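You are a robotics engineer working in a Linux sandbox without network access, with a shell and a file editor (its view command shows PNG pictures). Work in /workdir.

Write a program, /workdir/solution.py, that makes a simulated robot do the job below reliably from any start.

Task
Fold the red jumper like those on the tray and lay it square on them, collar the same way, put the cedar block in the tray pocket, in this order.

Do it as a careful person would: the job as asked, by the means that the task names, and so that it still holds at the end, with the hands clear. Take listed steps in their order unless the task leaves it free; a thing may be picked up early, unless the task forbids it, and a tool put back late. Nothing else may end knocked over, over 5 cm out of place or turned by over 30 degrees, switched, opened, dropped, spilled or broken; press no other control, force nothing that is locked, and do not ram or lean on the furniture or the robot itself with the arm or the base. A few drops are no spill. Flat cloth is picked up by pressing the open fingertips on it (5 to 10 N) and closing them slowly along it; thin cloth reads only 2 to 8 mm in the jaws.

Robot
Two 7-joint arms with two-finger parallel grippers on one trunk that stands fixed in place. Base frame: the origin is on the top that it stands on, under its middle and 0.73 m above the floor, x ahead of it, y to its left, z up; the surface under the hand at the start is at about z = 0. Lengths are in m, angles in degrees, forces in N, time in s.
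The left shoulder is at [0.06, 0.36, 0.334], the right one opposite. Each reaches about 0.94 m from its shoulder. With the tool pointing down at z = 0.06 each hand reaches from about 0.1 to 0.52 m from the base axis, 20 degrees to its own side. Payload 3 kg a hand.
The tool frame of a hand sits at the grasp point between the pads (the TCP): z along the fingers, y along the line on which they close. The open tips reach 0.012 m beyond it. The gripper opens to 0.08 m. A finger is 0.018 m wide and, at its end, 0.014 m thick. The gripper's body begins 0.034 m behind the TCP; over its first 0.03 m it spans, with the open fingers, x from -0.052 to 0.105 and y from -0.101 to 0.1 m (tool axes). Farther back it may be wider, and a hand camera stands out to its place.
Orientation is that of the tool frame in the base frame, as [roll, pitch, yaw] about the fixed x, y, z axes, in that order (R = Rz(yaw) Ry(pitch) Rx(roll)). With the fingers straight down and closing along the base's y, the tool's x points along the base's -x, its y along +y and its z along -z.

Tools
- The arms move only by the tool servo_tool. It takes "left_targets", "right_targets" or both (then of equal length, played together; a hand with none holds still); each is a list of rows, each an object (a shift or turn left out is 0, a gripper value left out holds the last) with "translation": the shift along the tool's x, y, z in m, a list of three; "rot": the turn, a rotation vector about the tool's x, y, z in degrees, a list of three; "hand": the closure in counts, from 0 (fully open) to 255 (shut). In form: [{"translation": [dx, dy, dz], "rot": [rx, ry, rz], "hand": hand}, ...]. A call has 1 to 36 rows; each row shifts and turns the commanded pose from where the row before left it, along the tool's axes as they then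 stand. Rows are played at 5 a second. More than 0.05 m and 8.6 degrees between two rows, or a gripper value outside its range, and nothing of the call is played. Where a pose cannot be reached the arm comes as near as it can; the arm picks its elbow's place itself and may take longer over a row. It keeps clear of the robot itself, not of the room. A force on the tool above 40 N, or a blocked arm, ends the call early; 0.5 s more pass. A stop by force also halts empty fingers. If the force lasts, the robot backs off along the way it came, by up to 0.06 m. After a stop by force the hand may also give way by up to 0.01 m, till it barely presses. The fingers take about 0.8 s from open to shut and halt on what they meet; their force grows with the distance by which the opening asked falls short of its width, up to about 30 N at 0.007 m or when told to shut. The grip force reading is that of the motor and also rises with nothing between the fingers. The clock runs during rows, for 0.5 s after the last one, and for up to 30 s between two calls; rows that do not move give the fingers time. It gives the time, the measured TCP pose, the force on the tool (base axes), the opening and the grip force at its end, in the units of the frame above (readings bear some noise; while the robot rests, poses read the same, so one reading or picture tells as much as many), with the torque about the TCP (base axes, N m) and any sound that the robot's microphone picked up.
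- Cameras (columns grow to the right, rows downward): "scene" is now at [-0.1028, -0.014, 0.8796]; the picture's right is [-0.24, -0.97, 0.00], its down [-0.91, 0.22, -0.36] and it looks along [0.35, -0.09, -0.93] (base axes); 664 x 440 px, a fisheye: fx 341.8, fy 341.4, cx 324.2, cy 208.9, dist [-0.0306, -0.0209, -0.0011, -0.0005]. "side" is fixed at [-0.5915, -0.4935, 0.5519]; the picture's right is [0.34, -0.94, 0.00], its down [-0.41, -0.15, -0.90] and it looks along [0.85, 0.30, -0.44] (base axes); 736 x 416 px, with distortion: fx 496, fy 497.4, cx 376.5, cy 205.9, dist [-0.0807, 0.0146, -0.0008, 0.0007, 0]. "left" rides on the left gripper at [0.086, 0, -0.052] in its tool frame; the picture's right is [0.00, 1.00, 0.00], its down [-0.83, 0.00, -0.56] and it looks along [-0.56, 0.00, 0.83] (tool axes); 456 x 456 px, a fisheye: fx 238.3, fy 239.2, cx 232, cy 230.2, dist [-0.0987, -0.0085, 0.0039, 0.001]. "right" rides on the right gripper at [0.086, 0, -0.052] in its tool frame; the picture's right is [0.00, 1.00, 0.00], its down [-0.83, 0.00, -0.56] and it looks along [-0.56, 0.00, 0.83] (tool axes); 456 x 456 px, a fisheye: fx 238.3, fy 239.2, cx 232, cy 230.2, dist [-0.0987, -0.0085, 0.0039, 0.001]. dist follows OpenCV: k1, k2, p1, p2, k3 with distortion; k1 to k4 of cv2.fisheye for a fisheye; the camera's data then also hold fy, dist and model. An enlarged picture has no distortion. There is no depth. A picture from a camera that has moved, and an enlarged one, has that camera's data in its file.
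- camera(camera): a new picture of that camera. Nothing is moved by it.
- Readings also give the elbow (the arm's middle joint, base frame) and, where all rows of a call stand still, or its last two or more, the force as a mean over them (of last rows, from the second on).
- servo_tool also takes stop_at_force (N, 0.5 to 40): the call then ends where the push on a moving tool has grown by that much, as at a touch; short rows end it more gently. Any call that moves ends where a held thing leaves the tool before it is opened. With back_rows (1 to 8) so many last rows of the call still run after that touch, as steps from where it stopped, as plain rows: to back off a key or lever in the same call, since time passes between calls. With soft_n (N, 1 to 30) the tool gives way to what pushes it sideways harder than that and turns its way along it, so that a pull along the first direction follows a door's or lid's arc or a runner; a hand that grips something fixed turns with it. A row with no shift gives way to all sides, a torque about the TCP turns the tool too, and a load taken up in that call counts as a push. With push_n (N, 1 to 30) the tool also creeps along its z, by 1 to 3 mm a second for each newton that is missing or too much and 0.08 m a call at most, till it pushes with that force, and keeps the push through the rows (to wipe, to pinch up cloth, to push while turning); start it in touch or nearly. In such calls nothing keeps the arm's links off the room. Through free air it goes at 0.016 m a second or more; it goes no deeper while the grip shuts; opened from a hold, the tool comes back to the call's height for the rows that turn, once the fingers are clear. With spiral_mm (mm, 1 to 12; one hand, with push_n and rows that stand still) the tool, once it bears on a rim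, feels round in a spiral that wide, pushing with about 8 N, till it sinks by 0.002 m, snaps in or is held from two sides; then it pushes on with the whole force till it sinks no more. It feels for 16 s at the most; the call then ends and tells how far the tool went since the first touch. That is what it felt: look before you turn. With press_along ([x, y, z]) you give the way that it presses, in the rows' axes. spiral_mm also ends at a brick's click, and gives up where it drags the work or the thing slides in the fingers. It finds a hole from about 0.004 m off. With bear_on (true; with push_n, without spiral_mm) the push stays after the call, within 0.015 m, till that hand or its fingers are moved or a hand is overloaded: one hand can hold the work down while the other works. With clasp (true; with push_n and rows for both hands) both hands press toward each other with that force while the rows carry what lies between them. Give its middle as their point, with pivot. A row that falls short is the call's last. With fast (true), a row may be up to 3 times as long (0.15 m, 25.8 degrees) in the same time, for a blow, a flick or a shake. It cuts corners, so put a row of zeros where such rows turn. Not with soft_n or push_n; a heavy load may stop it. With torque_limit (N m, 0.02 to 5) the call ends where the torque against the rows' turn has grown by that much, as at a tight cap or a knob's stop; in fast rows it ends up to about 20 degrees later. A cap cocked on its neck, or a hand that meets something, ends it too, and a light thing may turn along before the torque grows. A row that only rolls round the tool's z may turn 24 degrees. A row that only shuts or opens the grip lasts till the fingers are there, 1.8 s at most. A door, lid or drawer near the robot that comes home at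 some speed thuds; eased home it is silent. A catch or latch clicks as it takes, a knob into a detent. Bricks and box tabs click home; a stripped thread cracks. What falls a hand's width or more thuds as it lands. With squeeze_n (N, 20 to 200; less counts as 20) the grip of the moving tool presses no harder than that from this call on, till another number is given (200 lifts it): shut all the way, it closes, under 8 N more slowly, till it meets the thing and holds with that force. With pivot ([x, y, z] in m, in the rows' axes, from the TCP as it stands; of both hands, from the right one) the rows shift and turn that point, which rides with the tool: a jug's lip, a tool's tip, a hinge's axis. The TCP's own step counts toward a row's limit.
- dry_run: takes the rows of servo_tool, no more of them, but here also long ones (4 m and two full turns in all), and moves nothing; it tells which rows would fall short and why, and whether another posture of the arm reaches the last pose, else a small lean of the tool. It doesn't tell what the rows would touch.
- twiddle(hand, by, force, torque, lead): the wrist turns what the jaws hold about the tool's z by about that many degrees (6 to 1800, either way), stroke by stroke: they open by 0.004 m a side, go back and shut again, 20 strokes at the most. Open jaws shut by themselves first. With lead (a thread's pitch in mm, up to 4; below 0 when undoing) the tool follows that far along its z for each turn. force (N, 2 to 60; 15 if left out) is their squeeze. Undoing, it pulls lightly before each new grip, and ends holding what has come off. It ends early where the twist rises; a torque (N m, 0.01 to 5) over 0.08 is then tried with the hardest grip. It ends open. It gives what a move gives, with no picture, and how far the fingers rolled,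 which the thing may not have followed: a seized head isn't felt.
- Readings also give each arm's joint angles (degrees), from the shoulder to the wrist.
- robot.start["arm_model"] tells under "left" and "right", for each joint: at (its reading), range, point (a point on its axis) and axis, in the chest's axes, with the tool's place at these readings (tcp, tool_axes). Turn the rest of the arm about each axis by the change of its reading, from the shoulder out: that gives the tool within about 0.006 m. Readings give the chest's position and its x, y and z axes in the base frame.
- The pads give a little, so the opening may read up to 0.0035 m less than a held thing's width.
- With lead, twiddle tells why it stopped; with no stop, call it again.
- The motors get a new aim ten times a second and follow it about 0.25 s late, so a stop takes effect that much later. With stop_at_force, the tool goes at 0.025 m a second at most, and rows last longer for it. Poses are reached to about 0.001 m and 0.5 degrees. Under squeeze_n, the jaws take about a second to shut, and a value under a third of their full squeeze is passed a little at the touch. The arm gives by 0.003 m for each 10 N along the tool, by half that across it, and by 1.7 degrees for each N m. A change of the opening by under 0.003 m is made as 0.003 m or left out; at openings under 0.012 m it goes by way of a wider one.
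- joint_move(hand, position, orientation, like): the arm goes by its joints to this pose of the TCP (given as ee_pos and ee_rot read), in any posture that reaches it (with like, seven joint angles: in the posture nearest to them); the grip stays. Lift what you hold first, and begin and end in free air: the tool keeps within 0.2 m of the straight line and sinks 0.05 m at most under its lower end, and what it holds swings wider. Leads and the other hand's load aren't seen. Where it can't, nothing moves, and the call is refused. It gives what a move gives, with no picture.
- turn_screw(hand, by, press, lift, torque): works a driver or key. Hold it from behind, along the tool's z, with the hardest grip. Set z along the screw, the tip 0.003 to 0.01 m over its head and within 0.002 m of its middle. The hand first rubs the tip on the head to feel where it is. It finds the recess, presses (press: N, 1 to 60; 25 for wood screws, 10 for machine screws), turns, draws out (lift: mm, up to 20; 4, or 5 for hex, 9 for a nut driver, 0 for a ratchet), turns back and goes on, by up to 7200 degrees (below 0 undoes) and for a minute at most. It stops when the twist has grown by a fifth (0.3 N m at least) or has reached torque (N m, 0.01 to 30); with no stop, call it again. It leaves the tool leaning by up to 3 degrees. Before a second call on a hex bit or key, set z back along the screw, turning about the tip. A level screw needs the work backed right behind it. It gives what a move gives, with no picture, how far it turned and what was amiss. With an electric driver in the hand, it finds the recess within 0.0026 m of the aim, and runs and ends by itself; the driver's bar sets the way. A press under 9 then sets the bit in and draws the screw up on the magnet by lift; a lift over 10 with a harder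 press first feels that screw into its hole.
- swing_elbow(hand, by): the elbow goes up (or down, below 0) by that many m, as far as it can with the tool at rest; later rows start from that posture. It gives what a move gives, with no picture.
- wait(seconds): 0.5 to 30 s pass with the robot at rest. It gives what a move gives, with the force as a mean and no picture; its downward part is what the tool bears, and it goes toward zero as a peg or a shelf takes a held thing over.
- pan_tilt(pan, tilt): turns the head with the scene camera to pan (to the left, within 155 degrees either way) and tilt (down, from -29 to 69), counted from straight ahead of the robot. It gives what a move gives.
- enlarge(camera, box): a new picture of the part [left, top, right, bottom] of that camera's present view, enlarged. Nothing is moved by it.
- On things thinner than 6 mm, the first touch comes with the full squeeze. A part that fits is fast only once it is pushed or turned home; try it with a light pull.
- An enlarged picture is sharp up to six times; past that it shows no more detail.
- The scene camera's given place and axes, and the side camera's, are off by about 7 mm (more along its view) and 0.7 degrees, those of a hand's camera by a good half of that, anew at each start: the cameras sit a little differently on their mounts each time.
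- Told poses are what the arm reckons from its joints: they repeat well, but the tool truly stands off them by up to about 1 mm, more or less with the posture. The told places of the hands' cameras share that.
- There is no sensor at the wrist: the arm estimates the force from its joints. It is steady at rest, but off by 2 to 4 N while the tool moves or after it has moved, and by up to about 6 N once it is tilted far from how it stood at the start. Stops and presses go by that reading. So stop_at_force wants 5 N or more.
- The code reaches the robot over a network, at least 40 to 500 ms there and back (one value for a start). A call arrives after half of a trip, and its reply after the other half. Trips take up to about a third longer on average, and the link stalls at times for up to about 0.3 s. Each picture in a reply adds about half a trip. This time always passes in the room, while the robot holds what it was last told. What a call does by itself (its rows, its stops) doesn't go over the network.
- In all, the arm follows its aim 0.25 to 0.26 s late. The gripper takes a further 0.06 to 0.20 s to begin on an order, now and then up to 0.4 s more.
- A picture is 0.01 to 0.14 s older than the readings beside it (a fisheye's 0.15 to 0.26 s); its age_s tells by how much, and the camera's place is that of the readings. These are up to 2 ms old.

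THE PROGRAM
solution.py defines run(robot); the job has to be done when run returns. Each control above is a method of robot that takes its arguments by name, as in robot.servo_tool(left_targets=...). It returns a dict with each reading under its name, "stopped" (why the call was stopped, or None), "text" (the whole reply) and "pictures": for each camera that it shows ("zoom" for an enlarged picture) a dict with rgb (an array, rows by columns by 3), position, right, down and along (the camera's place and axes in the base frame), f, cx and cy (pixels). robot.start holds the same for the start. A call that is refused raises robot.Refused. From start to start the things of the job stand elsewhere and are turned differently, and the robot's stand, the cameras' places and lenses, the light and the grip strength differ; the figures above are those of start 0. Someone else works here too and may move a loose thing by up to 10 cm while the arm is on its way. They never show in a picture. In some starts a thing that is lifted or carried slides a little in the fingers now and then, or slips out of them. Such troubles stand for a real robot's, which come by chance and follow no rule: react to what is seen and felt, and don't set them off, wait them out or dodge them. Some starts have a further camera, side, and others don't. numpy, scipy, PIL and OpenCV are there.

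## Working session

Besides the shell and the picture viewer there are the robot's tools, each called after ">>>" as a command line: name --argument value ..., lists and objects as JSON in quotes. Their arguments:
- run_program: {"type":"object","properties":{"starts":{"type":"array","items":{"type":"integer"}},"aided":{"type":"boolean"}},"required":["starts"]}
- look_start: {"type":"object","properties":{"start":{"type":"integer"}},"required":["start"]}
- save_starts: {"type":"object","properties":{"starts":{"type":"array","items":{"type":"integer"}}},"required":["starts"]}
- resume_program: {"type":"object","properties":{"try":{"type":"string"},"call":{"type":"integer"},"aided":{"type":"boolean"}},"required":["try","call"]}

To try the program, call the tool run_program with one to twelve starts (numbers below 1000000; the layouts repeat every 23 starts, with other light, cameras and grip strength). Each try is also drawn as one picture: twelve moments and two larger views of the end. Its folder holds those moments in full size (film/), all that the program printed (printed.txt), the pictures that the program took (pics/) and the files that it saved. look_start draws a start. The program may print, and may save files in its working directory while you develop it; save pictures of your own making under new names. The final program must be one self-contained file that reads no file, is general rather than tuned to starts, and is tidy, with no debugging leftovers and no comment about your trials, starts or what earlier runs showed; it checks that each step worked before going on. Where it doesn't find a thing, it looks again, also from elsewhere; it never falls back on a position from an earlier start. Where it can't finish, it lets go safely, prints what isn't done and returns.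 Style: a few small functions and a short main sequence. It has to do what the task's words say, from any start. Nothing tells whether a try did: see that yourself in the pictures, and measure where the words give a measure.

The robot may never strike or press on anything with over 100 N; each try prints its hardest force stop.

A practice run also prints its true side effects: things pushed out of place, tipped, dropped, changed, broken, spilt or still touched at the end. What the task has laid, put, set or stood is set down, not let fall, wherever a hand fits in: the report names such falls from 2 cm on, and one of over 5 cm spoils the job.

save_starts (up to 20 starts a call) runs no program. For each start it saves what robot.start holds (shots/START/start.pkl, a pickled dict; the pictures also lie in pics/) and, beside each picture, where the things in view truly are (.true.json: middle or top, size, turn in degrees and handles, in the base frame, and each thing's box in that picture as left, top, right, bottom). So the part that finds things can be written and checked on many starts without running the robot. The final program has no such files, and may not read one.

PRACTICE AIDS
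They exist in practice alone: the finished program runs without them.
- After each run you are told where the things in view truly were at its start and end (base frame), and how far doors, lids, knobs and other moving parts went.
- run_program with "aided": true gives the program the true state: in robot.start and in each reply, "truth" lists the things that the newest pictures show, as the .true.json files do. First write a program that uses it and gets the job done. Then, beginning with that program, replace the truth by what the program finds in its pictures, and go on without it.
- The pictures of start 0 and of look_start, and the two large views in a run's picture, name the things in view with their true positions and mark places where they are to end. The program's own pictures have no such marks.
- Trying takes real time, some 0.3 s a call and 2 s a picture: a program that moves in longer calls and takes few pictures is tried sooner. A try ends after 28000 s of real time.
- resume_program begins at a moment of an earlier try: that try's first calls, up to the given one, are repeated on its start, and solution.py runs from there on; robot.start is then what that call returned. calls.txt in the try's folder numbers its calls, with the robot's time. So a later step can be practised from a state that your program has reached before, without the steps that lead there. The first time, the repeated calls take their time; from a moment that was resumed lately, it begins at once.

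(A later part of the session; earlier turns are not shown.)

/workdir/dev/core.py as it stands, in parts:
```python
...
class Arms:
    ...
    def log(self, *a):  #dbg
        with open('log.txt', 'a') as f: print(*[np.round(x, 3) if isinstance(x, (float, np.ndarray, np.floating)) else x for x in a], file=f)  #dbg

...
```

```bash
cd /workdir && cat dev/see.py dev/e9.py
```

```text
CELL = 0.002
XS, YS = np.arange(-0.2, 0.8, CELL), np.arange(-1.0, 1.0, CELL)
GRID = np.stack(np.meshgrid(XS, YS, indexing="ij"), -1)


def from_above(pic, grid=GRID, z=0.003):
    """The picture as it would look from straight above, and where it holds anything."""
    uv = project(pic, np.dstack([grid, np.full(grid.shape[:2], z)])).astype(np.float32)
    rgb = cv2.remap(pic["rgb"], uv[..., 0], uv[..., 1], cv2.INTER_LINEAR)
    return rgb, rgb.max(-1) > 12


def chroma(rgb):
    logs = np.log(cv2.GaussianBlur(rgb.astype(np.float32), (0, 0), 0.8) + 4)
    return logs[..., 0] - logs[..., 1], logs[..., 1] - logs[..., 2]


def largest(mask):
    n, labels, stats, _ = cv2.connectedComponentsWithStats(mask.astype(np.uint8))
    return labels == 1 + np.argmax(stats[1:, 4]) if n > 1 else mask > 0


class Cloth:
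    def __init__(self, pic, z=0.003, beyond=-1.0):
        self.pic = pic
        self.rgb, seen = from_above(pic, z=z)
        a, b = chroma(self.rgb)
        wood = seen & (b > 0.25) & (a > 0.05) & (a < b) & (np.linalg.norm(GRID - pic["position"][:2], axis=-1) < 0.35)
        a, b = a - np.median(a[wood]), b - np.median(b[wood])
        self.wood = seen & (np.abs(a) < 0.13) & (b > -0.17)
        red = (seen & (a - b > 0.42) & (a > 0.25) & (b < -0.08) & (GRID[..., 1] > beyond)).astype(np.uint8)
        red = cv2.morphologyEx(red, cv2.MORPH_OPEN, np.ones((3, 3), np.uint8))
        self.mask = ndimage.binary_fill_holes(largest(cv2.morphologyEx(red, cv2.MORPH_CLOSE, np.ones((3, 3), np.uint8))))
        self.points = GRID[self.mask]

    def edges(self):
        """How far the table top reaches in x and in y."""
        top = largest(ndimage.binary_opening(self.wood, iterations=3))
        return XS[top.sum(1) > 0.1 / CELL].max(), YS[top.sum(0) > 0.1 / CELL].max()

    def farthest(self, way, among=slice(None)):
        points = self.points[among]
        reach = points @ unit(way)
        return points[reach > reach.max() - 0.002].mean(0)

    def end(self, start):
        """The tip that lies farthest from start, and the way from it into the cloth."""
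        full = cv2.GaussianBlur(self.mask.astype(np.float32), (0, 0), 0.015 / CELL)[self.mask]
        tip = self.points[np.argmax(np.linalg.norm(self.points - start, axis=1) - 0.1 * full)]
        near = self.points[np.linalg.norm(self.points - tip, axis=1) < 0.04]
        return tip, unit(near.mean(0) - tip)

    def thickest(self):
        depth = cv2.distanceTransform(self.mask.astype(np.uint8), cv2.DIST_L2, 5)
        return GRID[depth > 0.9 * depth.max()].mean(0)

    def cuff(self, way):
        """The middle of the end that reaches farthest that way, and the way from it along the sleeve."""
        tip = self.farthest(way)
        gap = np.linalg.norm(self.points - tip, axis=1)
        inward = unit(self.points[(gap > 0.06) & (gap < 0.11)].mean(0) - self.points[gap < 0.06].mean(0))
        near = self.points[gap < 0.08]
        depth = near @ inward
        return near[depth < depth.min() + 0.03].mean(0), inward


DRY = False
PILE_TOP = 0.057


def low(z):
    return max(z, 0.09) if DRY else z


def pinch(b, spots, width=0.04, floor=0.0):
    for h, p in spots.items():
        b.go(h, p + 0.09 * UP)
    if DRY:
        b.move({h: [p + UP * (0.07 if p[1] > 0.45 else 0.01)] for h, p in spots.items()}, opening=width)
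        return b.fingers(list(spots), [0])
    for attempt in range(2):
        b.move({h: [p] for h, p in spots.items()}, opening=width)
        b.play({h: [{"translation": [0, 0, 0]}] * (5 + 3 * attempt) for h in spots}, push_n=6)
        bare = {h: b.at(h)[2] < floor + 0.0138 - 0.0008 * attempt for h in spots}
        r = b.play({h: [{"translation": [0, 0, -0.003 * bare[h]]}, {"hand": counts(width * 0.6)}, {"hand": counts(width * 0.3)}, {"hand": 255}] for h in spots})
        if r['stopped']:
            b.fingers(list(spots), [0])
        spots = {h: p for h, p in spots.items() if b.width(h) < 0.001}
        if not spots:
            return
        b.log('MISSED', list(spots))
        b.move({h: [p + 0.03 * UP] for h, p in spots.items()}, opening=width)
    raise Trouble('missed')


def let_go(b, hands, width=0.035):
    b.fingers(hands, [width])
    b.move({h: [b.aim[h] + 0.09 * UP] for h in hands})


def look(b, xy, tag, height=0.42, z=0.003):
    b.go(NEAR, view(xy, height, 0))
    b.tr()
    return Cloth(b.snap(NEAR, tag), z, beyond=-0.3)


def zoom(b, point, half, tag):
    pic = b.scene
    u, v = project(pic, point)
    h = pic['f'] * half / np.linalg.norm(np.array(point) - pic['position'])
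    H, W = pic['rgb'].shape[:2]
    return b.snap('scene', tag, [max(u - h, 0), max(v - h, 0), min(u + h, W), min(v + h, H)])


def setup(robot):
    start = int(os.getcwd().split('start')[-1].split('_')[0])
    b = Arms(robot, 1 if start % 23 in (2, 3, 6, 8, 12, 15, 17, 19) else -1)
    b.start, b.k = start, start // 23
    t = b.truth('tray pocket')
    way = toward(t['yaw'] + 90); way *= np.sign(way[0] * (0.26 - t['top'][0]))
    b.collar = -way
    b.cx = np.sign(b.collar[0])
    side = across(b.collar) * b.cx
    centre = t['top'][:2] + 0.121 * way
    b.rim = (centre + 0.115 * side + 0.16 * b.collar * b.cx)[1]
    b.pile = t['top'][:2] + 0.179 * way + 0.0055 * b.side * across(way)
    b.blk = b.truth('cedar block')
    b.log('pile', b.pile, b.collar, 'rim', b.rim)
    return b


def park(b):
    p = b.blk['centre'][:2]
    yaw = b.yaw_for(FAR, p, b.blk['yaw'], 45)
    b.go(FAR, view(p, 0.25, yaw)); b.snap(FAR, 'block')
    t = b.truth('cedar block'); p = t['centre'][:2]; yaw = b.yaw_for(FAR, p, t['yaw'], 45)
    b.move({FAR: [pose(p, 0.1, yaw), pose(p, 0.018, yaw)]}, opening=0.06); b.fingers([FAR], [0])
    b.move({FAR: [b.aim[FAR] + 0.15 * UP]})
    q = b.stance(FAR, np.array([b.edge - 0.06, -0.38]), 0.019, 0)
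    b.go(FAR, q + 0.15 * UP); b.move({FAR: [q]})
    let_go(b, [FAR], 0.06)


def chain(*w):
    return {h: [p[h] for p in w] for h in w[0]}


def spread(b):
    cx = b.cx
    b.go(FAR, pose((0.4, -0.15), 0.25, 90))
    cloth = look(b, (0.25, 0.6), 'heap', 0.45)
    b.edge, b.end = cloth.edges()
    b.log('edges', b.edge, b.end)
    if b.blk['centre'][0] > 0.15:
        park(b)
    X, Y = min(0.44, b.edge - 0.06), max(0.2, b.rim + 0.08)
    cloth = Cloth(cloth.pic, 0.01, 0.3)
    tip, d = cloth.end(cloth.thickest())
    g = tip + 0.012 * d
    flipped = min((heading(d) + 90) % 180 + 90, heading(b.outward(NEAR, g)) + 110)
    p = pose(g, 0.019, flipped)
    if b.strain(NEAR, p, p[None, 4:])[0] > 0.02:
        p = b.stance(NEAR, g, 0.019, b.yaw_for(NEAR, g, heading(d), 45))
    else:
        p = b.eased(NEAR, p, toward(flipped), (-35, 15))
    pinch(b, {NEAR: p}, 0.05)
    yaw = (-75 if cx > 0 else 50) if p[3] > 120 else (90 if cx > 0 else -130)
    b.move({NEAR: [pose(g + (0.05, -0.03), 0.25, min(p[3], 140)), pose((X + 0.04, 0.52), 0.62, (yaw + min(p[3], 140)) / 2), pose((X, Y - 0.02), 0.77, yaw)]}, rest=3); b.tr()
    b.go(FAR, pose((X - 0.03, Y - 0.33), 0.36, 85, (0, 50)))
    b.snap(FAR, 'hang')
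    off = wrap(heading(b.truth()['neck'][:2] - b.at(NEAR)[:2]) - (-10 if cx > 0 else 190)) if not DRY else 0
    b.log('neck off', off)
    if abs(off) > 20:
        yaw = np.clip(wrap(yaw - off + 35) - 35, -170, 100)
        b.move({NEAR: [pose(b.aim[NEAR], 0.77, yaw)]}, rest=3); b.tr()
        b.snap(FAR, 'hang')
    b.move({NEAR: [pose((X + 0.02, Y + 0.41), 0.42, yaw)]}, speed=0.2); b.tr()
    b.go(FAR, view((X - 0.02, Y - 0.06), 0.3, 90, 5))
    cloth = Cloth(b.snap(FAR, 'trail'), 0.008, b.rim)
    g, d = (np.array([X, Y]), toward(90)) if DRY else cloth.cuff((0, -1))
    b.log('cuff', g, d)
    pinch(b, {FAR: b.stance(FAR, g, 0.019, b.yaw_for(FAR, g, heading(d), 90))}, 0.05)
    b.yc = max(b.rim + 0.15, 0.27) if cx > 0 else 0.29
    b.xf = b.edge - (0.075 if cx > 0 else 0.215)
    def both(ahead, z, half=0.33, lean=0, over=0):
        x = b.xf + cx * ahead
        return {NEAR: pose((x, b.yc + half), low(z), yaw, (lean, 0)), FAR: pose((x, b.yc - half), max(low(z), over), 90, (lean, 15))}
    b.move({NEAR: [pose((X, 0.66), 0.42, yaw), pose((X - 0.02, b.yc + 0.33), 0.40, yaw)],
            FAR: [pose((X, 0.14), 0.25, 90, (0, 15)), pose((X - 0.02, b.yc - 0.33), 0.40, 90, (0, 20))]})
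    b.move(chain(both(-0.31, 0.36)), rest=2); b.tr()
    wall, over = (30, 0) if cx > 0 else (0, 0.1)
    b.move(chain(both(-0.27, 0.27), both(-0.05, 0.115, lean=wall * 0.6, over=0.115), both(0.04, 0.055, lean=wall, over=over)), speed=0.15); b.tr()
    return both


class Frame:
    def __init__(self, origin, along):
        self.origin, self.along = origin, unit(along)
        self.side = across(self.along) * np.sign(self.along[0])
        self.turn = heading(self.side) - 90

    def at(self, u, v):
        return self.origin + u * self.side + v * self.along

    def of(self, points):
        return (points - self.origin) @ np.array([self.side, self.along]).T


def ends(uv, u):
    return np.percentile(uv[np.abs(uv[:, 0] - u) < 0.015, 1], [1, 99])


def survey(b, f, tag):
    cloth = look(b, f.at(0, 0.09), tag)
    if DRY:
        return f, 0.2, 0.25, cloth
    for _ in range(2):
        uv = f.of(cloth.points)
        (a0, a1), (b0, b1) = ends(uv, -0.07), ends(uv, 0.07)
        hem = uv[(uv[:, 1] > (a1 + b1) / 2 - 0.035) & (np.abs(uv[:, 0]) < 0.19), 0]
        left, right = np.percentile(hem, [1, 99])
        f = Frame(f.at((left + right) / 2, (a0 + b0) / 2), f.along - f.side * (b0 + b1 - a0 - a1) / 2 / 0.14)
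    b.log('survey', f.origin, 'turn', f.turn, 'length', a1 - a0, b1 - b0, 'wide', right - left)
    return f, (a1 + b1 - a0 - b0) / 2, right - left, cloth


def level_hem(b, f, length):
    spots = {h: b.stance(h, f.at(SIDE[h] * 0.098, length - 0.012), 0.019, f.turn - 90 * SIDE[h]) for h in HANDS}
    pinch(b, spots, 0.036)
    def both(v, z):
        return {h: pose(f.at(SIDE[h] * 0.098, v), low(z), spots[h][3], (20 * (f.at(0, v)[0] > b.edge - 0.11 and b.cx > 0), -8 * SIDE[h])) for h in HANDS}
    b.move(chain(both(0.13, 0.115), both(0.04, 0.175), both(0.0, 0.145), both(0.075, 0.105), both(0.135, 0.03)), speed=0.13); b.tr()
    let_go(b, HANDS, 0.03)


def take_cuff(b, f, cloth, h):
    s = SIDE[h]
    g, d = (f.at(s * 0.32, 0.0 if h == NEAR or b.cx > 0 else 0.06), f.side) if DRY else cloth.cuff(s * f.side)
    floor = PILE_TOP if np.abs(g - b.pile).max() < 0.1 else 0
    if floor and not DRY:
        g, d = Cloth(cloth.pic, floor + 0.005, -0.3).cuff(s * f.side)
    b.log('cuff', h, g, d, floor)
    pinch(b, {h: b.stance(h, g, floor + 0.019, b.yaw_for(h, g, heading(d), -90 * b.cx if h == NEAR else 90))}, 0.05, floor)


def fold(b, f, h, hug):
    s, yaw = SIDE[h], b.aim[h][3]
    turn = np.clip(yaw + 120 * s * b.cx, *((-170, 85) if h == NEAR else (-40, 250))) - yaw
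    if not hug:
        turn *= 0.6
    def at(u, v, z, part):
        xy = f.at(s * u, v)
        p = b.eased(h, pose(xy, low(z), yaw + part * turn, (25 * (xy[0] > b.edge - 0.06 and b.cx > 0), 0)))
        p[:3] -= 0.012 * rotation(p)[:, 2]
        return p
    way = [at(0.26, -0.02, 0.13, 0.1), at(0.1, -0.03, 0.205, 0.4), at(-0.065, -0.035, 0.18, 0.6)]
    b.move({h: way}, speed=0.15); b.tr()
    zoom(b, [*f.at(0, 0.07), 0], 0.22, 'peel')
    way = [at(-0.1, 0.05, 0.125, 0.8), at(-0.085, 0.12, 0.07, 1), at(-0.07, 0.14, 0.025, 1)] if hug else [at(-0.09, -0.02, 0.12, 0.8), at(-0.06, 0.0, 0.03, 1)]
    b.move({h: way}, speed=0.12); b.tr()
    let_go(b, [h], 0.03)


def pair(b, middle, z, half, side, liked, stiff=1.0):
    leans = np.mgrid[-55:56:2.5, -40:41:2.5].reshape(2, -1).T
    poses = {h: pose(middle + SIDE[h] * half * side, z, heading(side) - 180 * (h == NEAR), -10 * SIDE[h] * side) for h in HANDS}
    cost = np.linalg.norm((leans - liked) * (stiff, 1), axis=1) + 1e4 * sum(b.strain(h, p, leans + p[4:]) for h, p in poses.items())
    return {h: p + np.r_[0, 0, 0, 0, leans[np.argmin(cost)]] for h, p in poses.items()}


def carry(b, f, hug, width):
    cloth = look(b, f.at(0, 0.09), 'two', z=0.012)
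    top, bottom, mid, wide = 0.16, -0.028, 0.0, 0.19
    if not DRY:
        uv = f.of(cloth.points)
        top = (ends(uv, -0.065)[1] + ends(uv, 0.065)[1]) / 2
        bottom = ends(uv, 0)[0]
        left, right = np.percentile(uv[(uv[:, 1] > 0.09) & (uv[:, 1] < 0.14), 0], [1, 99])
        mid, wide = (left + right) / 2, right - left
    b.log('package', top, bottom, mid, wide)
    half, v = 0.074, top + 0.004 - width / 2
    spots = {h: b.stance(h, f.at(mid + SIDE[h] * half, v), 0.032, f.turn - 90 * SIDE[h]) for h in HANDS}
    for h in HANDS:
        spots[h][4:] += -10 * SIDE[h] * f.side - 6 * f.along
    pinch(b, spots, width)
    def over(v, z): return pair(b, f.at(mid, v), z, half, f.side, (0, 0))
    b.move(chain(over(v - 0.03, 0.1), over(v - 0.07, 0.2), over(v - 0.05, 0.29 if hug else 0.4)), speed=0.13, rest=1); b.tr()
    b.snap('side', 'carry'); zoom(b, [*f.at(0, 0.07), 0.2], 0.25, 'carryscene')
    c, side = b.collar, across(b.collar) * b.cx
    H = min(top - bottom, 0.19) - 0.012
    def at(along, z, lean, stiff=1.0): return pair(b, b.pile + along * c, PILE_TOP + z, half, side, -lean * c * (b.cx > 0), stiff)
    if hug:
        b.move(chain(at(0.04 * b.cx - 0.04, 0.24, 20), at(-0.085, H + 0.035, 45)), speed=0.15, rest=2)
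    else:
        b.move(chain(at(0.04, 0.34, 20), at(0.03, 0.28, 25), at(-0.085, H + 0.025, 45)), speed=0.13, rest=2)
    b.tr(); b.snap('side', 'over')
    b.move(chain(at(-0.085, H, 45), at(-0.01, 0.86 * H, 42), at(0.05, 0.55 * H, 40, 1.5), at(H - 0.09, 0.042, 35, 2)), speed=0.1); b.tr()
    b.snap('side', 'down')
    b.fingers(HANDS, [0.035])
    b.move(chain(at(H - 0.06, 0.045, 35, 2), at(H - 0.05, 0.13, 30)), speed=0.1)
    b.go(FAR, view(b.pile + (0.1, -0.3), 0.25, 110, -20))
    b.go(NEAR, view(b.pile + (0.02, 0.02), 0.38, -90)); b.tr()
    b.snap(NEAR, 'final'); b.snap(FAR, 'finalside'); b.snap('side', 'end')


def run(robot):
    b = setup(robot)
    try:
        b.call('pan_tilt', pan=b.side * 35, tilt=60)
        b.scene = b.snap('scene', 'scene')
        hold, hug = b.k % 3 == 1, b.k % 3 != 2
        both = spread(b)
        f = Frame(np.array([b.xf, b.yc]), np.array([-b.cx, 0]))
        aside = {FAR: pose((0.42, -0.12), 0.22, 90, (0, 30)), NEAR: pose((0.36, 0.68), 0.22, -90 * b.cx)}
        if hold:
            cloth = Cloth(zoom(b, [*f.at(0, 0.07), 0], 0.3, 'Tlay'), beyond=-0.3)
            t = b.truth()
            if not DRY:
                f = Frame(np.array([t['neck'][0] + b.cx * 0.155, t['own_corners'][2:, 1].mean()]), f.along)
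            b.log('frame', f.origin)
            fold(b, f, FAR, hug); b.go(FAR, aside[FAR])
            fold(b, f, NEAR, hug)
        else:
            down = both(0, 0.025, 0.325)
            down[FAR][4:] = 0
            if b.cx < 0:
                down[FAR][:3] = (b.pile[0] - 0.03, b.yc - 0.32, low(PILE_TOP + 0.025)) if b.yc - 0.32 < b.pile[1] + 0.06 else (b.xf + 0.03, b.rim + 0.04, low(0.025))
            b.move(chain(down), speed=0.12)
            let_go(b, HANDS)
            b.go(FAR, aside[FAR])
            f, length, wide, cloth = survey(b, f, 'Tlay')
            level_hem(b, f, length)
            b.go(FAR, aside[FAR])
            cloth = look(b, f.at(0, 0.07), 'hem')
            b.go(NEAR, aside[NEAR])
            take_cuff(b, f, cloth, FAR); fold(b, f, FAR, hug); b.go(FAR, aside[FAR])
            zoom(b, [*f.at(0, 0.07), 0], 0.22, 'one')
            take_cuff(b, f, cloth, NEAR); fold(b, f, NEAR, hug)
        carry(b, f, hug, 0.075 if hold else 0.055)
    except Exception as e:
        import traceback
        b.log('TROUBLE', traceback.format_exc()[-600:])
        b.snap('side', 'end'); b.snap('scene', 'end')
```

```bash
cd /workdir && cat dev/lib.py dev/ov.py dev/raw.py dev/chk.sh; cat dev/kin.py
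```

```text
import sys, glob, json, pickle
sys.path.insert(0,'/workdir/dev')
exec(open('/workdir/dev/core.py').read()); exec(open('/workdir/dev/see.py').read())
from tv import grid, save, L, topview, frontview
def px(box,res,p): return (int(round((box[3]-p[1])/res)), int(round((box[1]-p[0])/res)))
def draw(pic, box, res=0.001, pts=(), cloth=None, z=0.003, label=''):
    im=np.ascontiguousarray(grid(topview(pic,*box,res,z),*box,res))
    if cloth is not None:
        cs,_=cv2.findContours(cloth.mask.astype(np.uint8),cv2.RETR_LIST,cv2.CHAIN_APPROX_NONE)
        for c in cs:
            for j,i in c[::3,0]: 
                u,v=px(box,res,GRID[i,j])
                if 0<=v<im.shape[0] and 0<=u<im.shape[1]: im[v,u]=(0,255,255)
    for k,p in enumerate(pts):
        cv2.circle(im,px(box,res,p),3,(0,255,0),-1)
    cv2.putText(im,label,(30,32),0,0.55,(0,255,0),2)
    return im
def tile(ims,cols,out='/workdir/tmp/m.png'):
    H=max(m.shape[0] for m in ims); W=max(m.shape[1] for m in ims)
    o=np.zeros((H*((len(ims)+cols-1)//cols),W*cols,3),np.uint8)
    for k,m in enumerate(ims): o[k//cols*H:k//cols*H+m.shape[0],k%cols*W:k%cols*W+m.shape[1]]=m
    save(out,o)
exec(open('/workdir/dev/lib.py').read())
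# usage: ov.py RUN tag[,tag] [res] [cols] [starts]
run,tags=sys.argv[1],sys.argv[2].split(',')
res=float(sys.argv[3]) if len(sys.argv)>3 else 0.002
cols=int(sys.argv[4]) if len(sys.argv)>4 else 4
only=[int(v) for v in sys.argv[5].split(',')] if len(sys.argv)>5 else None
ims=[]
for d in sorted(glob.glob(f'/workdir/runs/{run}_*'),key=lambda d:(int(d.split('start')[-1].split('_')[0])%23 in (2,3,6,8,12,15,17,19),int(d.split('start')[-1].split('_')[0]))):
    s=int(d.split('start')[-1].split('_')[0]); B=s%23 in (2,3,6,8,12,15,17,19)
    if only and s not in only: continue
    for tag in tags:
        for f in sorted(glob.glob(f'{d}/*_{tag}.pkl')):
            box=(0.08,0.64,0.0,0.84)
            if os.environ.get('BOX'):
                x0,x1,y0,y1=eval(os.environ['BOX']); box=(x0,x1,y0,y1)
            ims.append(draw(L(f),box,res,label=f'{s} {os.path.basename(f)[:-4]}'))
tile(ims,cols); print(len(ims))
exec(open('/workdir/dev/lib.py').read())
# raw.py RUN tag scale cols [starts]  : raw pictures, cropped round the red cloth
run,tags=sys.argv[1],sys.argv[2].split(','); sc=float(sys.argv[3]); cols=int(sys.argv[4])
only=[int(v) for v in sys.argv[5].split(',')] if len(sys.argv)>5 else None
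ims=[]
def num(d): return int(d.split('start')[-1].split('_')[0])
for d in sorted(glob.glob(f'/workdir/runs/{run}_*'),key=lambda d:(num(d)%23 in (2,3,6,8,12,15,17,19),num(d))):
    if only and num(d) not in only: continue
    for f in sorted(glob.glob(f'{d}/*.pkl')):
        if os.path.basename(f)[4:-4] not in tags: continue
        im=L(f)['rgb']
        if os.environ.get('CROP'):
            a,b=chroma(im); m=largest((a>0.7)&(b<0.22)); ys,xs=np.nonzero(m); H=int(os.environ['CROP'])//2
            if len(ys):
                cy,cx=int(np.clip((ys.min()+ys.max())/2,H,im.shape[0]-H)),int(np.clip((xs.min()+xs.max())/2,H,im.shape[1]-H)); im=im[cy-H:cy+H,cx-H:cx+H]
        im=cv2.resize(im,None,fx=sc,fy=sc,interpolation=cv2.INTER_CUBIC if sc>1 else cv2.INTER_AREA)
        cv2.putText(im,f'{num(d)} {os.path.basename(f)[:-4]}',(5,16),0,0.5,(0,255,0),2); ims.append(im)
tile(ims,cols); print(len(ims))
# chk.sh RUN : troubles in the logs
for d in $(ls -d /workdir/runs/$1_* | sort -t t -k3 -n); do echo "## $(basename $d) calls $(grep -c '^\[' $d/log.txt)"; grep -E "REFUSED|reach|leant|stopped|MISSED|Trouble|Error|ELBOWBACK|thud|slip|left the" $d/log.txt | cut -c1-${2:-230} | head -${3:-8}; done
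import numpy as np
from scipy.spatial.transform import Rotation as Rot
import pickle
M = pickle.load(open('/workdir/shots/0/start.pkl','rb'))['arm_model']
CH = np.array([0,0,0.334])
def rod(a, t):
    K = np.array([[0,-a[2],a[1]],[a[2],0,-a[0]],[-a[1],a[0],0]])
    return np.eye(3)+np.sin(t)*K+(1-np.cos(t))*K@K
def fk(h, q):
    m = M[h]; R = np.eye(3); t = np.zeros(3); pts=[]; axes=[]
    for i in range(7):
        a = np.array(m['axis'][i]); a=a/np.linalg.norm(a); p = np.array(m['point'][i])
        pts.append(R@p+t+CH); axes.append(R@a)
        Ri = rod(a, np.radians(q[i]-m['at'][i]))
        t = t + R@(p-Ri@p); R = R@Ri
    return R@np.array(m['tcp'])+t+CH, R@np.array(m['tool_axes']).T, np.array(pts), np.array(axes)
def ik(h, p, R, q0, it=100):
    q = np.array(q0,float); lo,hi = np.array(M[h]['range']).T
    for _ in range(it):
        x,Rx,pts,axes = fk(h,q)
        e = np.r_[p-x, 0.3*Rot.from_matrix(R@Rx.T).as_rotvec()]
        if np.linalg.norm(e)<3e-4: break
        J = np.vstack([np.cross(axes,x-pts).T, 0.3*axes.T])
        free = np.ones(7)
        for _ in range(3):
            Jf = J*free
            dq = np.degrees(Jf.T@np.linalg.solve(Jf@Jf.T+1e-4*np.eye(6), e))
            hit = ((q>=hi-1e-6)&(dq>0))|((q<=lo+1e-6)&(dq<0))
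            if not hit.any(): break
            free[hit]=0
        q = np.clip(q+dq*min(1,10/np.abs(dq).max()),lo,hi)
    return q, np.linalg.norm(e)
```

View /workdir/start0/pics/000_scene.png

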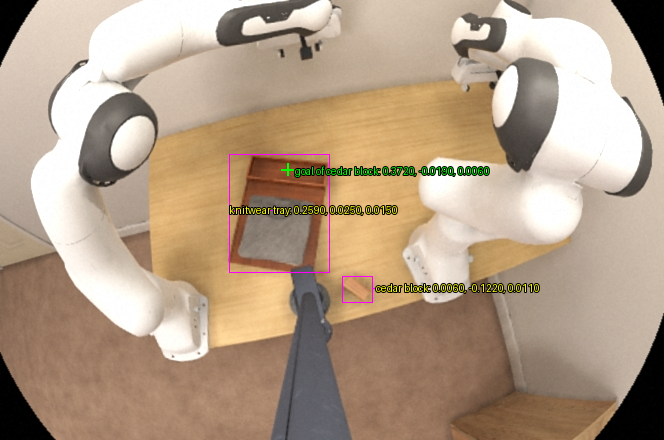

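```bash
cd /workdir && cat dev/tv.py; ls runs/011_start0 runs/013_start0; cat shots/0/pics/*scene*.true.json | head -80
```

```text
import sys; sys.path.insert(0,'/workdir/dev')
from base import *
def grid(im,x0,x1,y0,y1,res,step=0.1):
    im=im.copy()
    for x in np.arange(np.ceil(x0/step)*step,x1,step):
        r=int(round((x1-x)/res)); cv2.line(im,(0,r),(8,r),(0,0,255),1); cv2.putText(im,f'{x:.1f}',(8,r+4),0,0.35,(0,0,255),1)
        for y in np.arange(np.ceil(y0/step)*step,y1,step):
            cv2.circle(im,(int(round((y1-y)/res)),r),1,(0,0,255),-1)
    for y in np.arange(np.ceil(y0/step)*step,y1,step):
        c=int(round((y1-y)/res)); cv2.putText(im,f'{y:.1f}',(c-12,12),0,0.35,(0,0,255),1)
    return im
def save(n,im): cv2.imwrite(n,im[...,::-1])
def frontview(pic, x, y0,y1,z0,z1,res=0.001):
    zs=np.arange(z1,z0,-res); ys=np.arange(y1,y0,-res)
    Z,Y=np.meshgrid(zs,ys,indexing='ij')
    uv=project(pic,np.stack([np.full_like(Z,x),Y,Z],-1)).astype(np.float32)
    return grid(cv2.remap(pic['rgb'],uv[...,0],uv[...,1],cv2.INTER_CUBIC),z0,z1,y0,y1,res,0.05)
def L(f): return pickle.load(open(f,'rb'))
runs/011_start0:
003_heap.pkl
005_tray.pkl
013_trail.pkl
018_T.pkl
023_Tlay.pkl
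028_rough.pkl
034_flat.pkl
035_collar.pkl
036_end.pkl
037_end.pkl
calls.txt
film
film.png
log.txt
pics
printed.txt
solution.py

runs/013_start0:
002_scene.pkl
005_heap.pkl
011_hang.pkl
012_hangscene.pkl
014_hang.pkl
017_trail.pkl
024_T.pkl
026_Tlay.pkl
028_peel.pkl
033_one.pkl
036_peel.pkl
041_two.pkl
046_carry.pkl
049_over.pkl
051_down.pkl
055_final.pkl
056_finalside.pkl
calls.txt
film
film.png
log.txt
pics
printed.txt
solution.py
{"time_s": 0.0, "things": [{"name": "red jumper", "centre": [0.144, -0.689, 0.023], "corners": [[0.039, -0.736, 0.008], [0.164, -0.81, 0.016], [0.204, -0.628, 0.009], [0.145, -0.583, 0.017]], "top_z": 0.07, "own_corners": [[0.121, -0.622, 0.003], [0.22, -0.787, 0.003], [0.138, -0.76, 0.035], [0.118, -0.665, 0.001]], "lies_open": 0.19, "neck": [0.207, -0.698, 0.004]}, {"name": "cedar block", "centre": [0.006, -0.122, 0.011], "size": [0.07, 0.032, 0.022], "yaw": 39.0, "tilt": 0, "foot_top_z": [0.0, 0.022], "box": [342, 276, 372, 302]}, {"name": "tray pocket", "top": [0.372, -0.019, 0.006], "size": [0.218, 0.065], "yaw": -111.0}, {"name": "knitwear tray", "centre": [0.259, 0.025, 0.015], "size": [0.23, 0.32, 0.03], "yaw": -111.0, "tilt": 0, "foot_top_z": [0.0, 0.03], "box": [229, 154, 329, 272]}]}
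```

```bash
cd /workdir && python3 dev/ov.py 013 Tlay,two,final 0.002 6 0,24,50,2,31,52 && cp tmp/m.png tmp/a.png; python3 dev/ov.py 011 Tlay 0.002 4 && cp tmp/m.png tmp/b.png
```

```text
8
9
```

View /workdir/tmp/a.png

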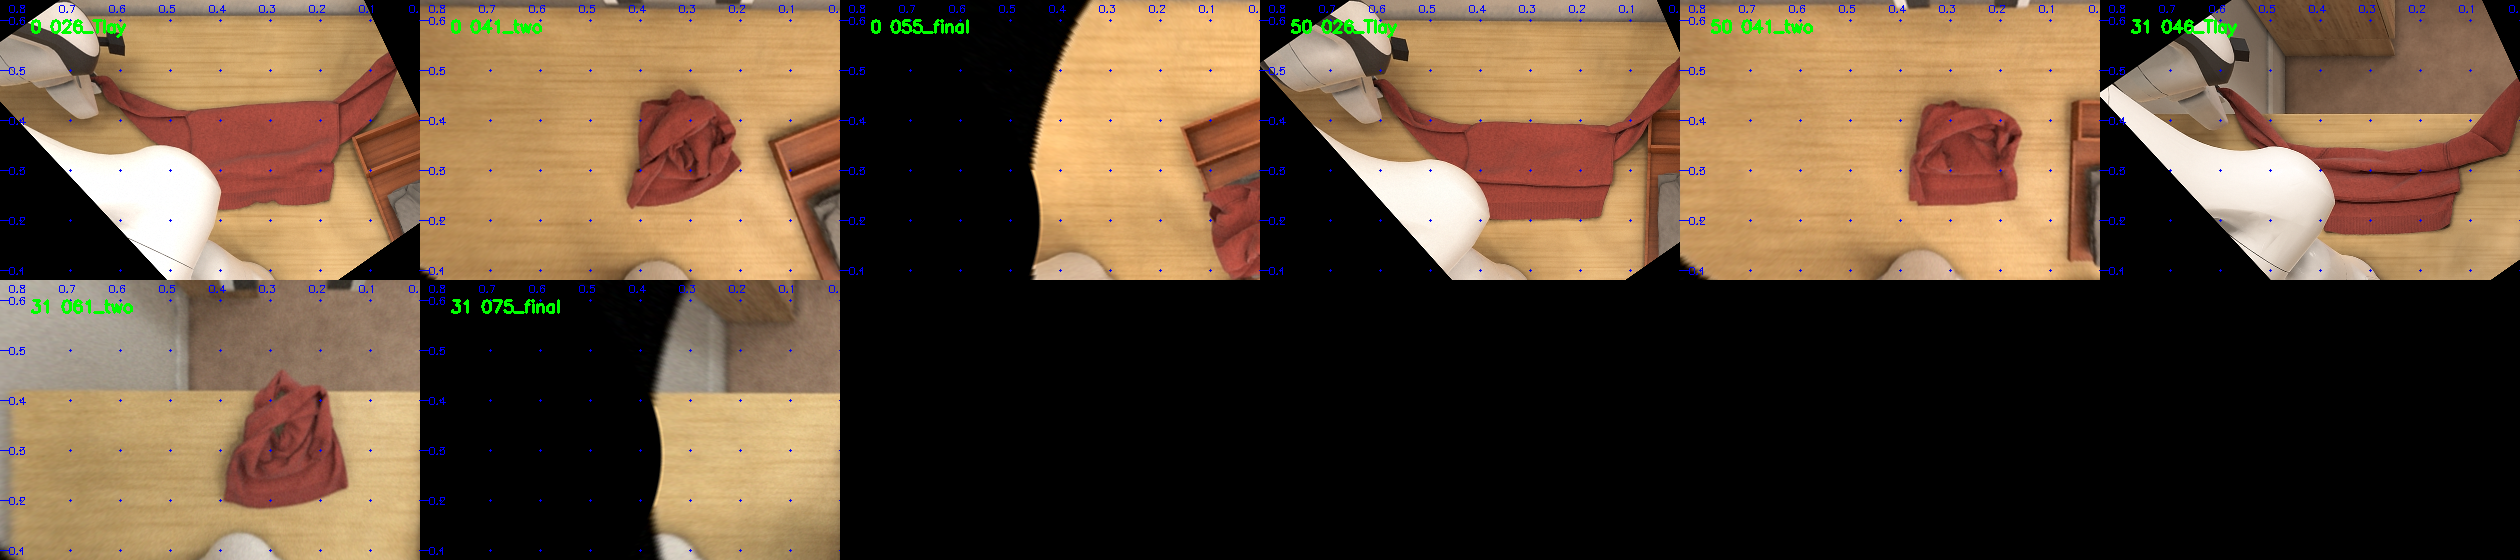

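View /workdir/tmp/b.png

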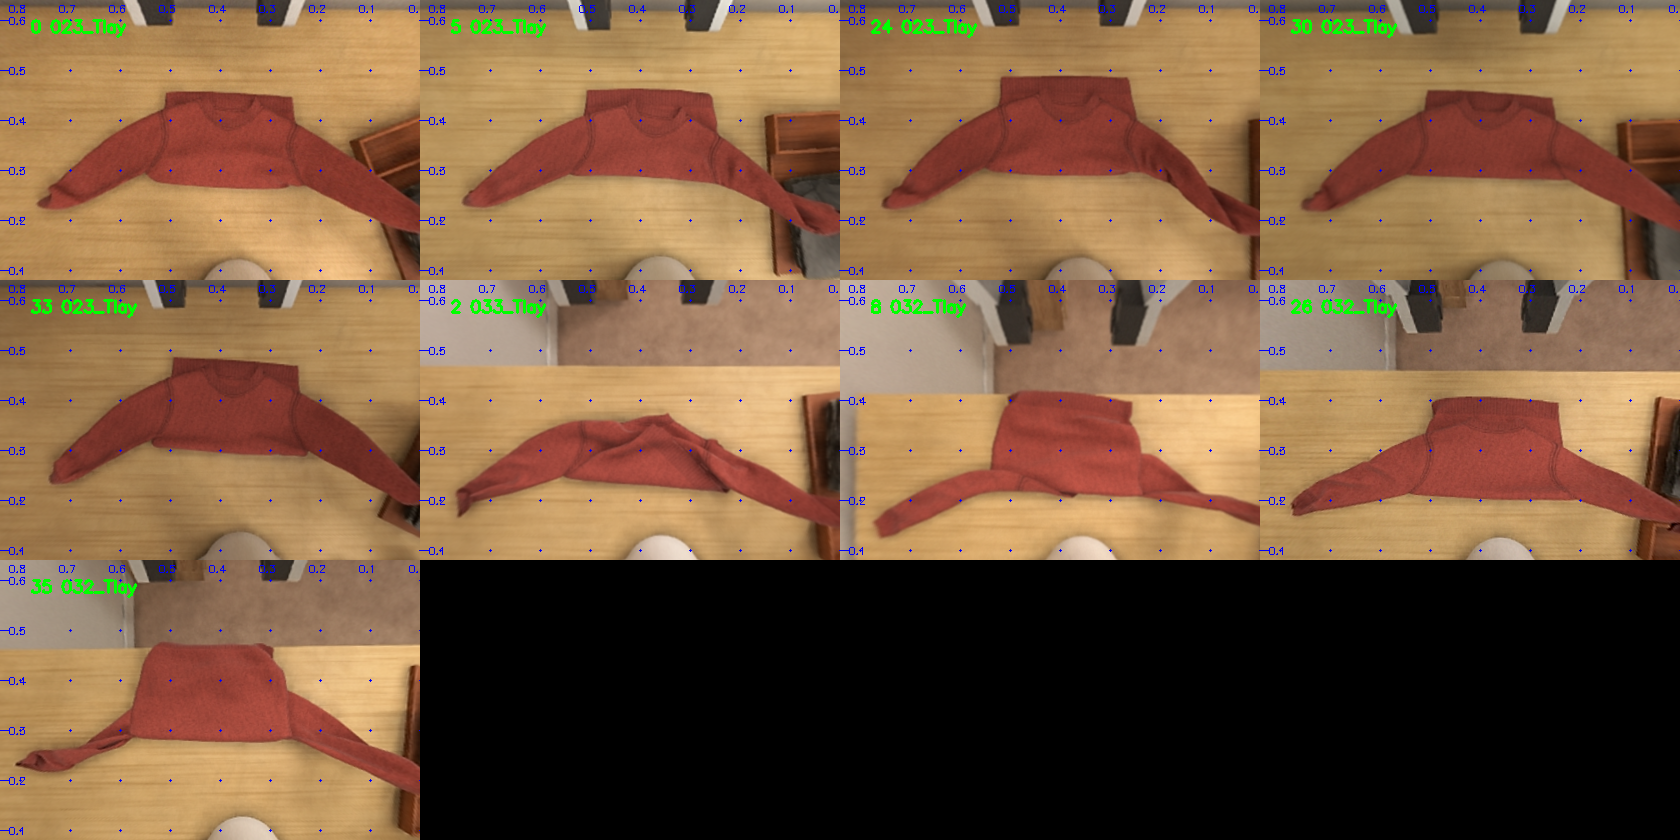

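```bash
cd /workdir && for r in 009_start0 010_start0 011_start0 012_start0 013_start0 013_start31; do python3 - <<E
import re
t=open('runs/$r/log.txt').read()
m=re.findall(r'real (\d+) sim ([\d.]+)',t)
print('$r',sum(int(a) for a,b in m),m[-1][1], round(sum(int(a) for a,b in m)/float(m[-1][1]),1))
E
done; cat runs/013_start0/log.txt | cut -c1-200 | head -120
```

```text
009_start0 13 10.6 1.2
010_start0 96 98.8 1.0
011_start0 805 72.4 11.1
012_start0 94 96.5 1.0
013_start0 1380 119.3 11.6
013_start31 1523 158.2 9.6
pile [ 0.203 -0.04 ] [0.934 0.358] rim 0.14
[1] pan_tilt real 1 sim 1.3  
[3] joint_move real 4 sim 5.2  
    far [ 0.33 -0.2   0.3 ] [90.  0.  0.] F [-0.6, -0.7, -2.1] w 0.08 q [-2, -48, 31, 160, 25, 66, -80]
[4] joint_move real 2 sim 7.0  
    near [0.313 0.6   0.372] [  0. -20.   0.] F [-0.6, -0.7, 0.3] w 0.08 q [-70, -31, 28, 138, 0, 84, -47]
    T [[0.121, 0.622, 0.003], [0.22, 0.787, 0.003], [0.138, 0.76, 0.035], [0.118, 0.665, 0.001]] [0.207, 0.698, 0.004] 0.19 0.07
edges 0.622 0.878
[6] joint_move real 2 sim 9.4  
    near [0.2   0.785 0.117] [15.  0.  0.] F [0.8, -0.7, 0.1] w 0.08 q [-81, 7, 9, 148, -3, 25, -54]
[7] servo_tool real 7 sim 10.8  
    near [0.201 0.784 0.017] [15.  0.  0.] F [-0.3, -1.2, -0.7] w 0.05 q [-74, 25, 2, 144, -4, 11, -54]
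[8] servo_tool real 88 sim 17.5  
    near [0.201 0.785 0.014] [15.  0.  0.] F [-1.4, -1.4, 5.8] w 0.0065 q [-74, 25, 2, 144, -4, 11, -54]
[9] servo_tool real 100 sim 24.1  
    near [0.438 0.188 0.765] [90. 10. -4.] F [-0.4, -1.2, -1.8] w 0.0065 q [-71, -28, 51, 60, 36, 124, 92]
    T [[0.415, 0.206, 0.02], [0.431, 0.205, 0.762], [0.488, 0.205, 0.512], [0.426, 0.133, 0.228]] [0.484, 0.182, 0.357] 0.08 0.774
[10] joint_move real 29 sim 26.9  
    far [ 0.41 -0.12  0.36] [85.  0. 50.] F [0.3, 0.9, -1.1] w 0.08 q [65, -41, -41, 156, 32, 36, -82]
neck heading -24.093 yaw 104.093
[13] servo_tool real 18 sim 28.9  
    near [0.44  0.19  0.771] [104.  10.  -4.] F [-0.2, -0.8, -3.0] w 0.0065 q [-75, -28, 53, 58, 37, 125, 106]
    T [[0.404, 0.24, 0.026], [0.429, 0.205, 0.767], [0.494, 0.208, 0.518], [0.439, 0.131, 0.234]] [0.495, 0.174, 0.363] 0.09 0.779
[15] servo_tool real 52 sim 32.5  
    near [0.44  0.621 0.42 ] [104.   0.   0.] F [-1.1, 0.0, -0.7] w 0.0065 q [-81, -24, 40, 124, 16, 75, 56]
    T [[0.427, 0.25, 0.001], [0.428, 0.635, 0.42], [0.478, 0.617, 0.163], [0.452, 0.38, 0.001]] [0.475, 0.541, 0.02] 0.25 0.43
[16] joint_move real 31 sim 35.3  
    far [0.42  0.231 0.241] [90. -0. -5.] F [0.4, 0.3, -1.1] w 0.08 q [59, 33, 0, 84, -3, 67, -29]
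cuff [0.419 0.227] [-0.273  0.962]
[18] joint_move real 13 sim 36.8  
    far [0.419 0.227 0.117] [106.   0.   0.] F [-0.4, 0.5, -1.6] w 0.08 q [57, 39, 2, 94, -1, 47, -47]
[19] servo_tool real 22 sim 38.1  
    far [0.42  0.226 0.017] [106.   0.   0.] F [-1.2, 0.3, 0.7] w 0.05 q [57, 50, 2, 91, -2, 39, -46]
[20] servo_tool real 14 sim 39.4 stopped in row 4 (left hand): the force on the tool passed its limit at 40 N (the readings are from after the  
    far [0.419 0.226 0.013] [106.   0.   0.] F [0.7, -0.8, -0.8] w 0.025 q [57, 51, 2, 91, -3, 38, -46]
[21] servo_tool real 62 sim 45.0  
    far [0.419 0.226 0.013] [106.   0.   0.] F [1.1, -0.7, -1.8] w 0.006 q [57, 51, 2, 91, -3, 38, -46]
[22] servo_tool real 61 sim 48.1  
    near [0.42  0.655 0.42 ] [104.   0.   0.] F [-0.7, -1.0, -1.5] w 0.0065 q [-84, -22, 38, 124, 14, 75, 53]
    far [0.42  0.005 0.42 ] [90.  0. 25.] F [1.3, 0.8, -0.4] w 0.006 q [40, -17, 0, 130, 24, 53, -62]
[23] servo_tool real 27 sim 50.3  
    near [0.22  0.655 0.4  ] [104.   0.   0.] F [-0.5, -0.7, -1.3] w 0.0065 q [-84, -43, 18, 146, 12, 77, 30]
    far [0.22  0.006 0.4  ] [90.  0. 20.] F [0.5, 0.3, -1.2] w 0.006 q [46, -41, 15, 150, 24, 54, -42]
    T [[0.227, 0.027, 0.392], [0.208, 0.668, 0.399], [0.235, 0.473, 0.198], [0.241, 0.15, 0.236]] [0.235, 0.306, 0.163] 0.2 0.418
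[25] servo_tool real 73 sim 54.2  
    near [0.476 0.644 0.036] [104.   0.   0.] F [-0.1, -1.1, -0.4] w 0.0065 q [-66, 30, 27, 133, -35, 23, 95]
    far [0.475 0.016 0.11 ] [90.  0. 20.] F [-0.3, 0.7, -0.3] w 0.006 q [41, 21, 2, 130, 44, 20, -88]
    T [[0.482, 0.038, 0.103], [0.464, 0.659, 0.035], [0.341, 0.467, 0.001], [0.373, 0.155, 0.004]] [0.318, 0.311, 0.002] 0.56 0.128
yc xf 0.311 0.467
[27] servo_tool real 84 sim 59.1  
    far [0.503 0.425 0.103] [90. 19. 49.] F [0.4, 1.4, -0.3] w 0.0057 q [59, 77, 8, 48, 26, 4, -58]
    T [[0.511, 0.444, 0.108], [0.464, 0.659, 0.035], [0.341, 0.467, 0.001], [0.429, 0.315, 0.031]] [0.315, 0.313, 0.001] 0.45 0.126
[29] servo_tool real 48 sim 62.2  
    far [0.332 0.359 0.047] [90.  0. 15.] F [1.1, 0.0, -1.0] w 0.0055 q [76, 56, -9, 80, 23, 33, -36]
    T [[0.342, 0.377, 0.04], [0.464, 0.659, 0.035], [0.341, 0.467, 0.001], [0.426, 0.318, 0.028]] [0.315, 0.313, 0.001] 0.4 0.07
[30] servo_tool real 18 sim 63.3  
    far [0.332 0.358 0.047] [90.  0. 15.] F [1.1, 0.0, -0.8] w 0.0295 q [76, 56, -9, 80, 23, 33, -36]
[31] servo_tool real 23 sim 65.4  
    far [0.331 0.357 0.147] [90.  0. 15.] F [0.8, 0.5, -1.7] w 0.0295 q [58, 45, 13, 84, -6, 38, -20]
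[32] joint_move real 24 sim 67.3  
    far [0.377 0.287 0.284] [ 90.  -0. -10.] F [-0.1, 1.1, -2.1] w 0.0295 q [67, 42, -3, 62, -2, 85, -25]
[34] joint_move real 38 sim 71.1  
    far [ 0.35 -0.25  0.22] [ 90. -13.  40.] F [1.0, 0.0, 0.1] w 0.0295 q [23, -26, -22, 164, 38, 58, -113]
[35] servo_tool real 64 sim 76.7  
    near [0.506 0.188 0.108] [104.   0.   0.] F [-0.5, -1.1, -0.9] w 0.0065 q [-93, -28, 119, 139, 46, 36, 93]
    T [[0.358, 0.301, 0.012], [0.495, 0.202, 0.108], [0.368, 0.34, 0.056], [0.426, 0.3, 0.022]] [0.315, 0.313, 0.001] 0.28 0.118
[37] servo_tool real 49 sim 79.6  
    near [0.333 0.26  0.046] [104. -11.   4.] F [0.0, -2.0, -0.8] w 0.0065 q [-84, -20, 118, 163, 49, 27, 90]
    T [[0.357, 0.302, 0.011], [0.322, 0.273, 0.05], [0.367, 0.345, 0.055], [0.424, 0.301, 0.022]] [0.315, 0.313, 0.001] 0.25 0.067
[38] servo_tool real 69 sim 85.1  
    near [0.334 0.26  0.046] [104. -11.   4.] F [-0.4, -2.4, -1.0] w 0.0305 q [-84, -20, 118, 163, 49, 27, 90]
[39] servo_tool real 19 sim 86.6  
    near [0.334 0.26  0.148] [104. -13.   5.] F [-0.4, -1.4, -0.2] w 0.0305 q [-38, -33, 67, 164, 39, 53, 96]
[40] joint_move real 6 sim 89.5  
    near [0.46  0.311 0.322] [  0. -20.  -0.] F [-1.5, -0.8, -0.7] w 0.0305 q [6, -12, 0, 131, 2, 81, 5]
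    T [[0.358, 0.301, 0.011], [0.312, 0.254, 0.026], [0.367, 0.344, 0.055], [0.425, 0.301, 0.021]] [0.315, 0.313, 0.001] 0.26 0.069
package 0.242 0.438 0.215 0.186
[42] joint_move real 3 sim 91.7  
    near [0.345 0.233 0.127] [ 0. -9.  2.] F [-0.3, -0.6, -0.2] w 0.0305 q [-16, -14, 45, 166, 21, 35, 9]
[43] servo_tool real 9 sim 93.1  
    near [0.346 0.233 0.027] [ 0. -4.  0.] F [-0.8, -0.6, 0.5] w 0.0705 q [-6, 15, 19, 164, -37, 7, 49]
[44] servo_tool real 64 sim 98.3  
    near [0.345 0.233 0.019] [ 0. -4.  0.] F [-0.1, -1.2, 6.2] w 0.006 q [-2, 17, 14, 164, -40, 5, 52]
[45] servo_tool real 60 sim 102.0  
    near [0.385 0.313 0.318] [0. 0. 0.] F [-1.5, 0.2, -2.1] w 0.006 q [-20, -44, 26, 156, 20, 66, -9]
    T [[0.381, 0.364, 0.143], [0.346, 0.312, 0.306], [0.412, 0.387, 0.129], [0.427, 0.289, 0.212]] [0.349, 0.307, 0.154] 0.11 0.336
[47] joint_move real 26 sim 104.0  
    far [ 0.4   -0.501  0.3  ] [90.  0. 40.] F [0.7, 0.4, -1.6] w 0.0295 q [-11, -16, -26, 141, 26, 80, -135]
[48] servo_tool real 82 sim 109.6  
    near [0.168 0.053 0.301] [-159.    0.   -0.] F [-1.8, -0.5, -2.1] w 0.0055 q [41, -44, 29, 159, 22, 63, -106]
    T [[0.189, 0.019, 0.116], [0.207, 0.07, 0.29], [0.169, -0.015, 0.102], [0.118, 0.058, 0.196]] [0.196, 0.082, 0.134] 0.11 0.32
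[50] servo_tool real 60 sim 113.7  
    near [ 0.233 -0.119  0.092] [-159.  -14.   37.] F [-1.7, -2.0, 0.6] w 0.0053 q [40, 43, 34, 100, -19, 85, -75]
    T [[0.19, -0.012, 0.071], [0.271, -0.1, 0.081], [0.161, -0.034, 0.058], [0.163, -0.053, 0.113]] [0.24, 0.038, 0.093] 0.22 0.142
[52] servo_tool real 13 sim 114.9  
    near [ 0.233 -0.119  0.092] [-159.  -14.   37.] F [-1.9, -2.2, 1.0] w 0.0495 q [40, 43, 34, 100, -19, 85, -75]
[53] servo_tool real 11 sim 117.0  
    near [ 0.252 -0.166  0.207] [-159.   -7.   19.] F [-1.6, -0.7, 0.1] w 0.0495 q [34, 27, 40, 105, -16, 75, -78]
[54] joint_move real 4 sim 119.3  
    near [ 0.203 -0.073  0.321] [-90.  -0.  20.] F [-0.8, -1.5, -0.2] w 0.0495 q [59, -4, 14, 122, -5, 81, -15]
    T [[0.189, -0.01, 0.072], [0.271, -0.134, 0.015], [0.161, -0.034, 0.058], [0.161, -0.048, 0.114]] [0.239, 0.042, 0.092] 0.24 0.141
```

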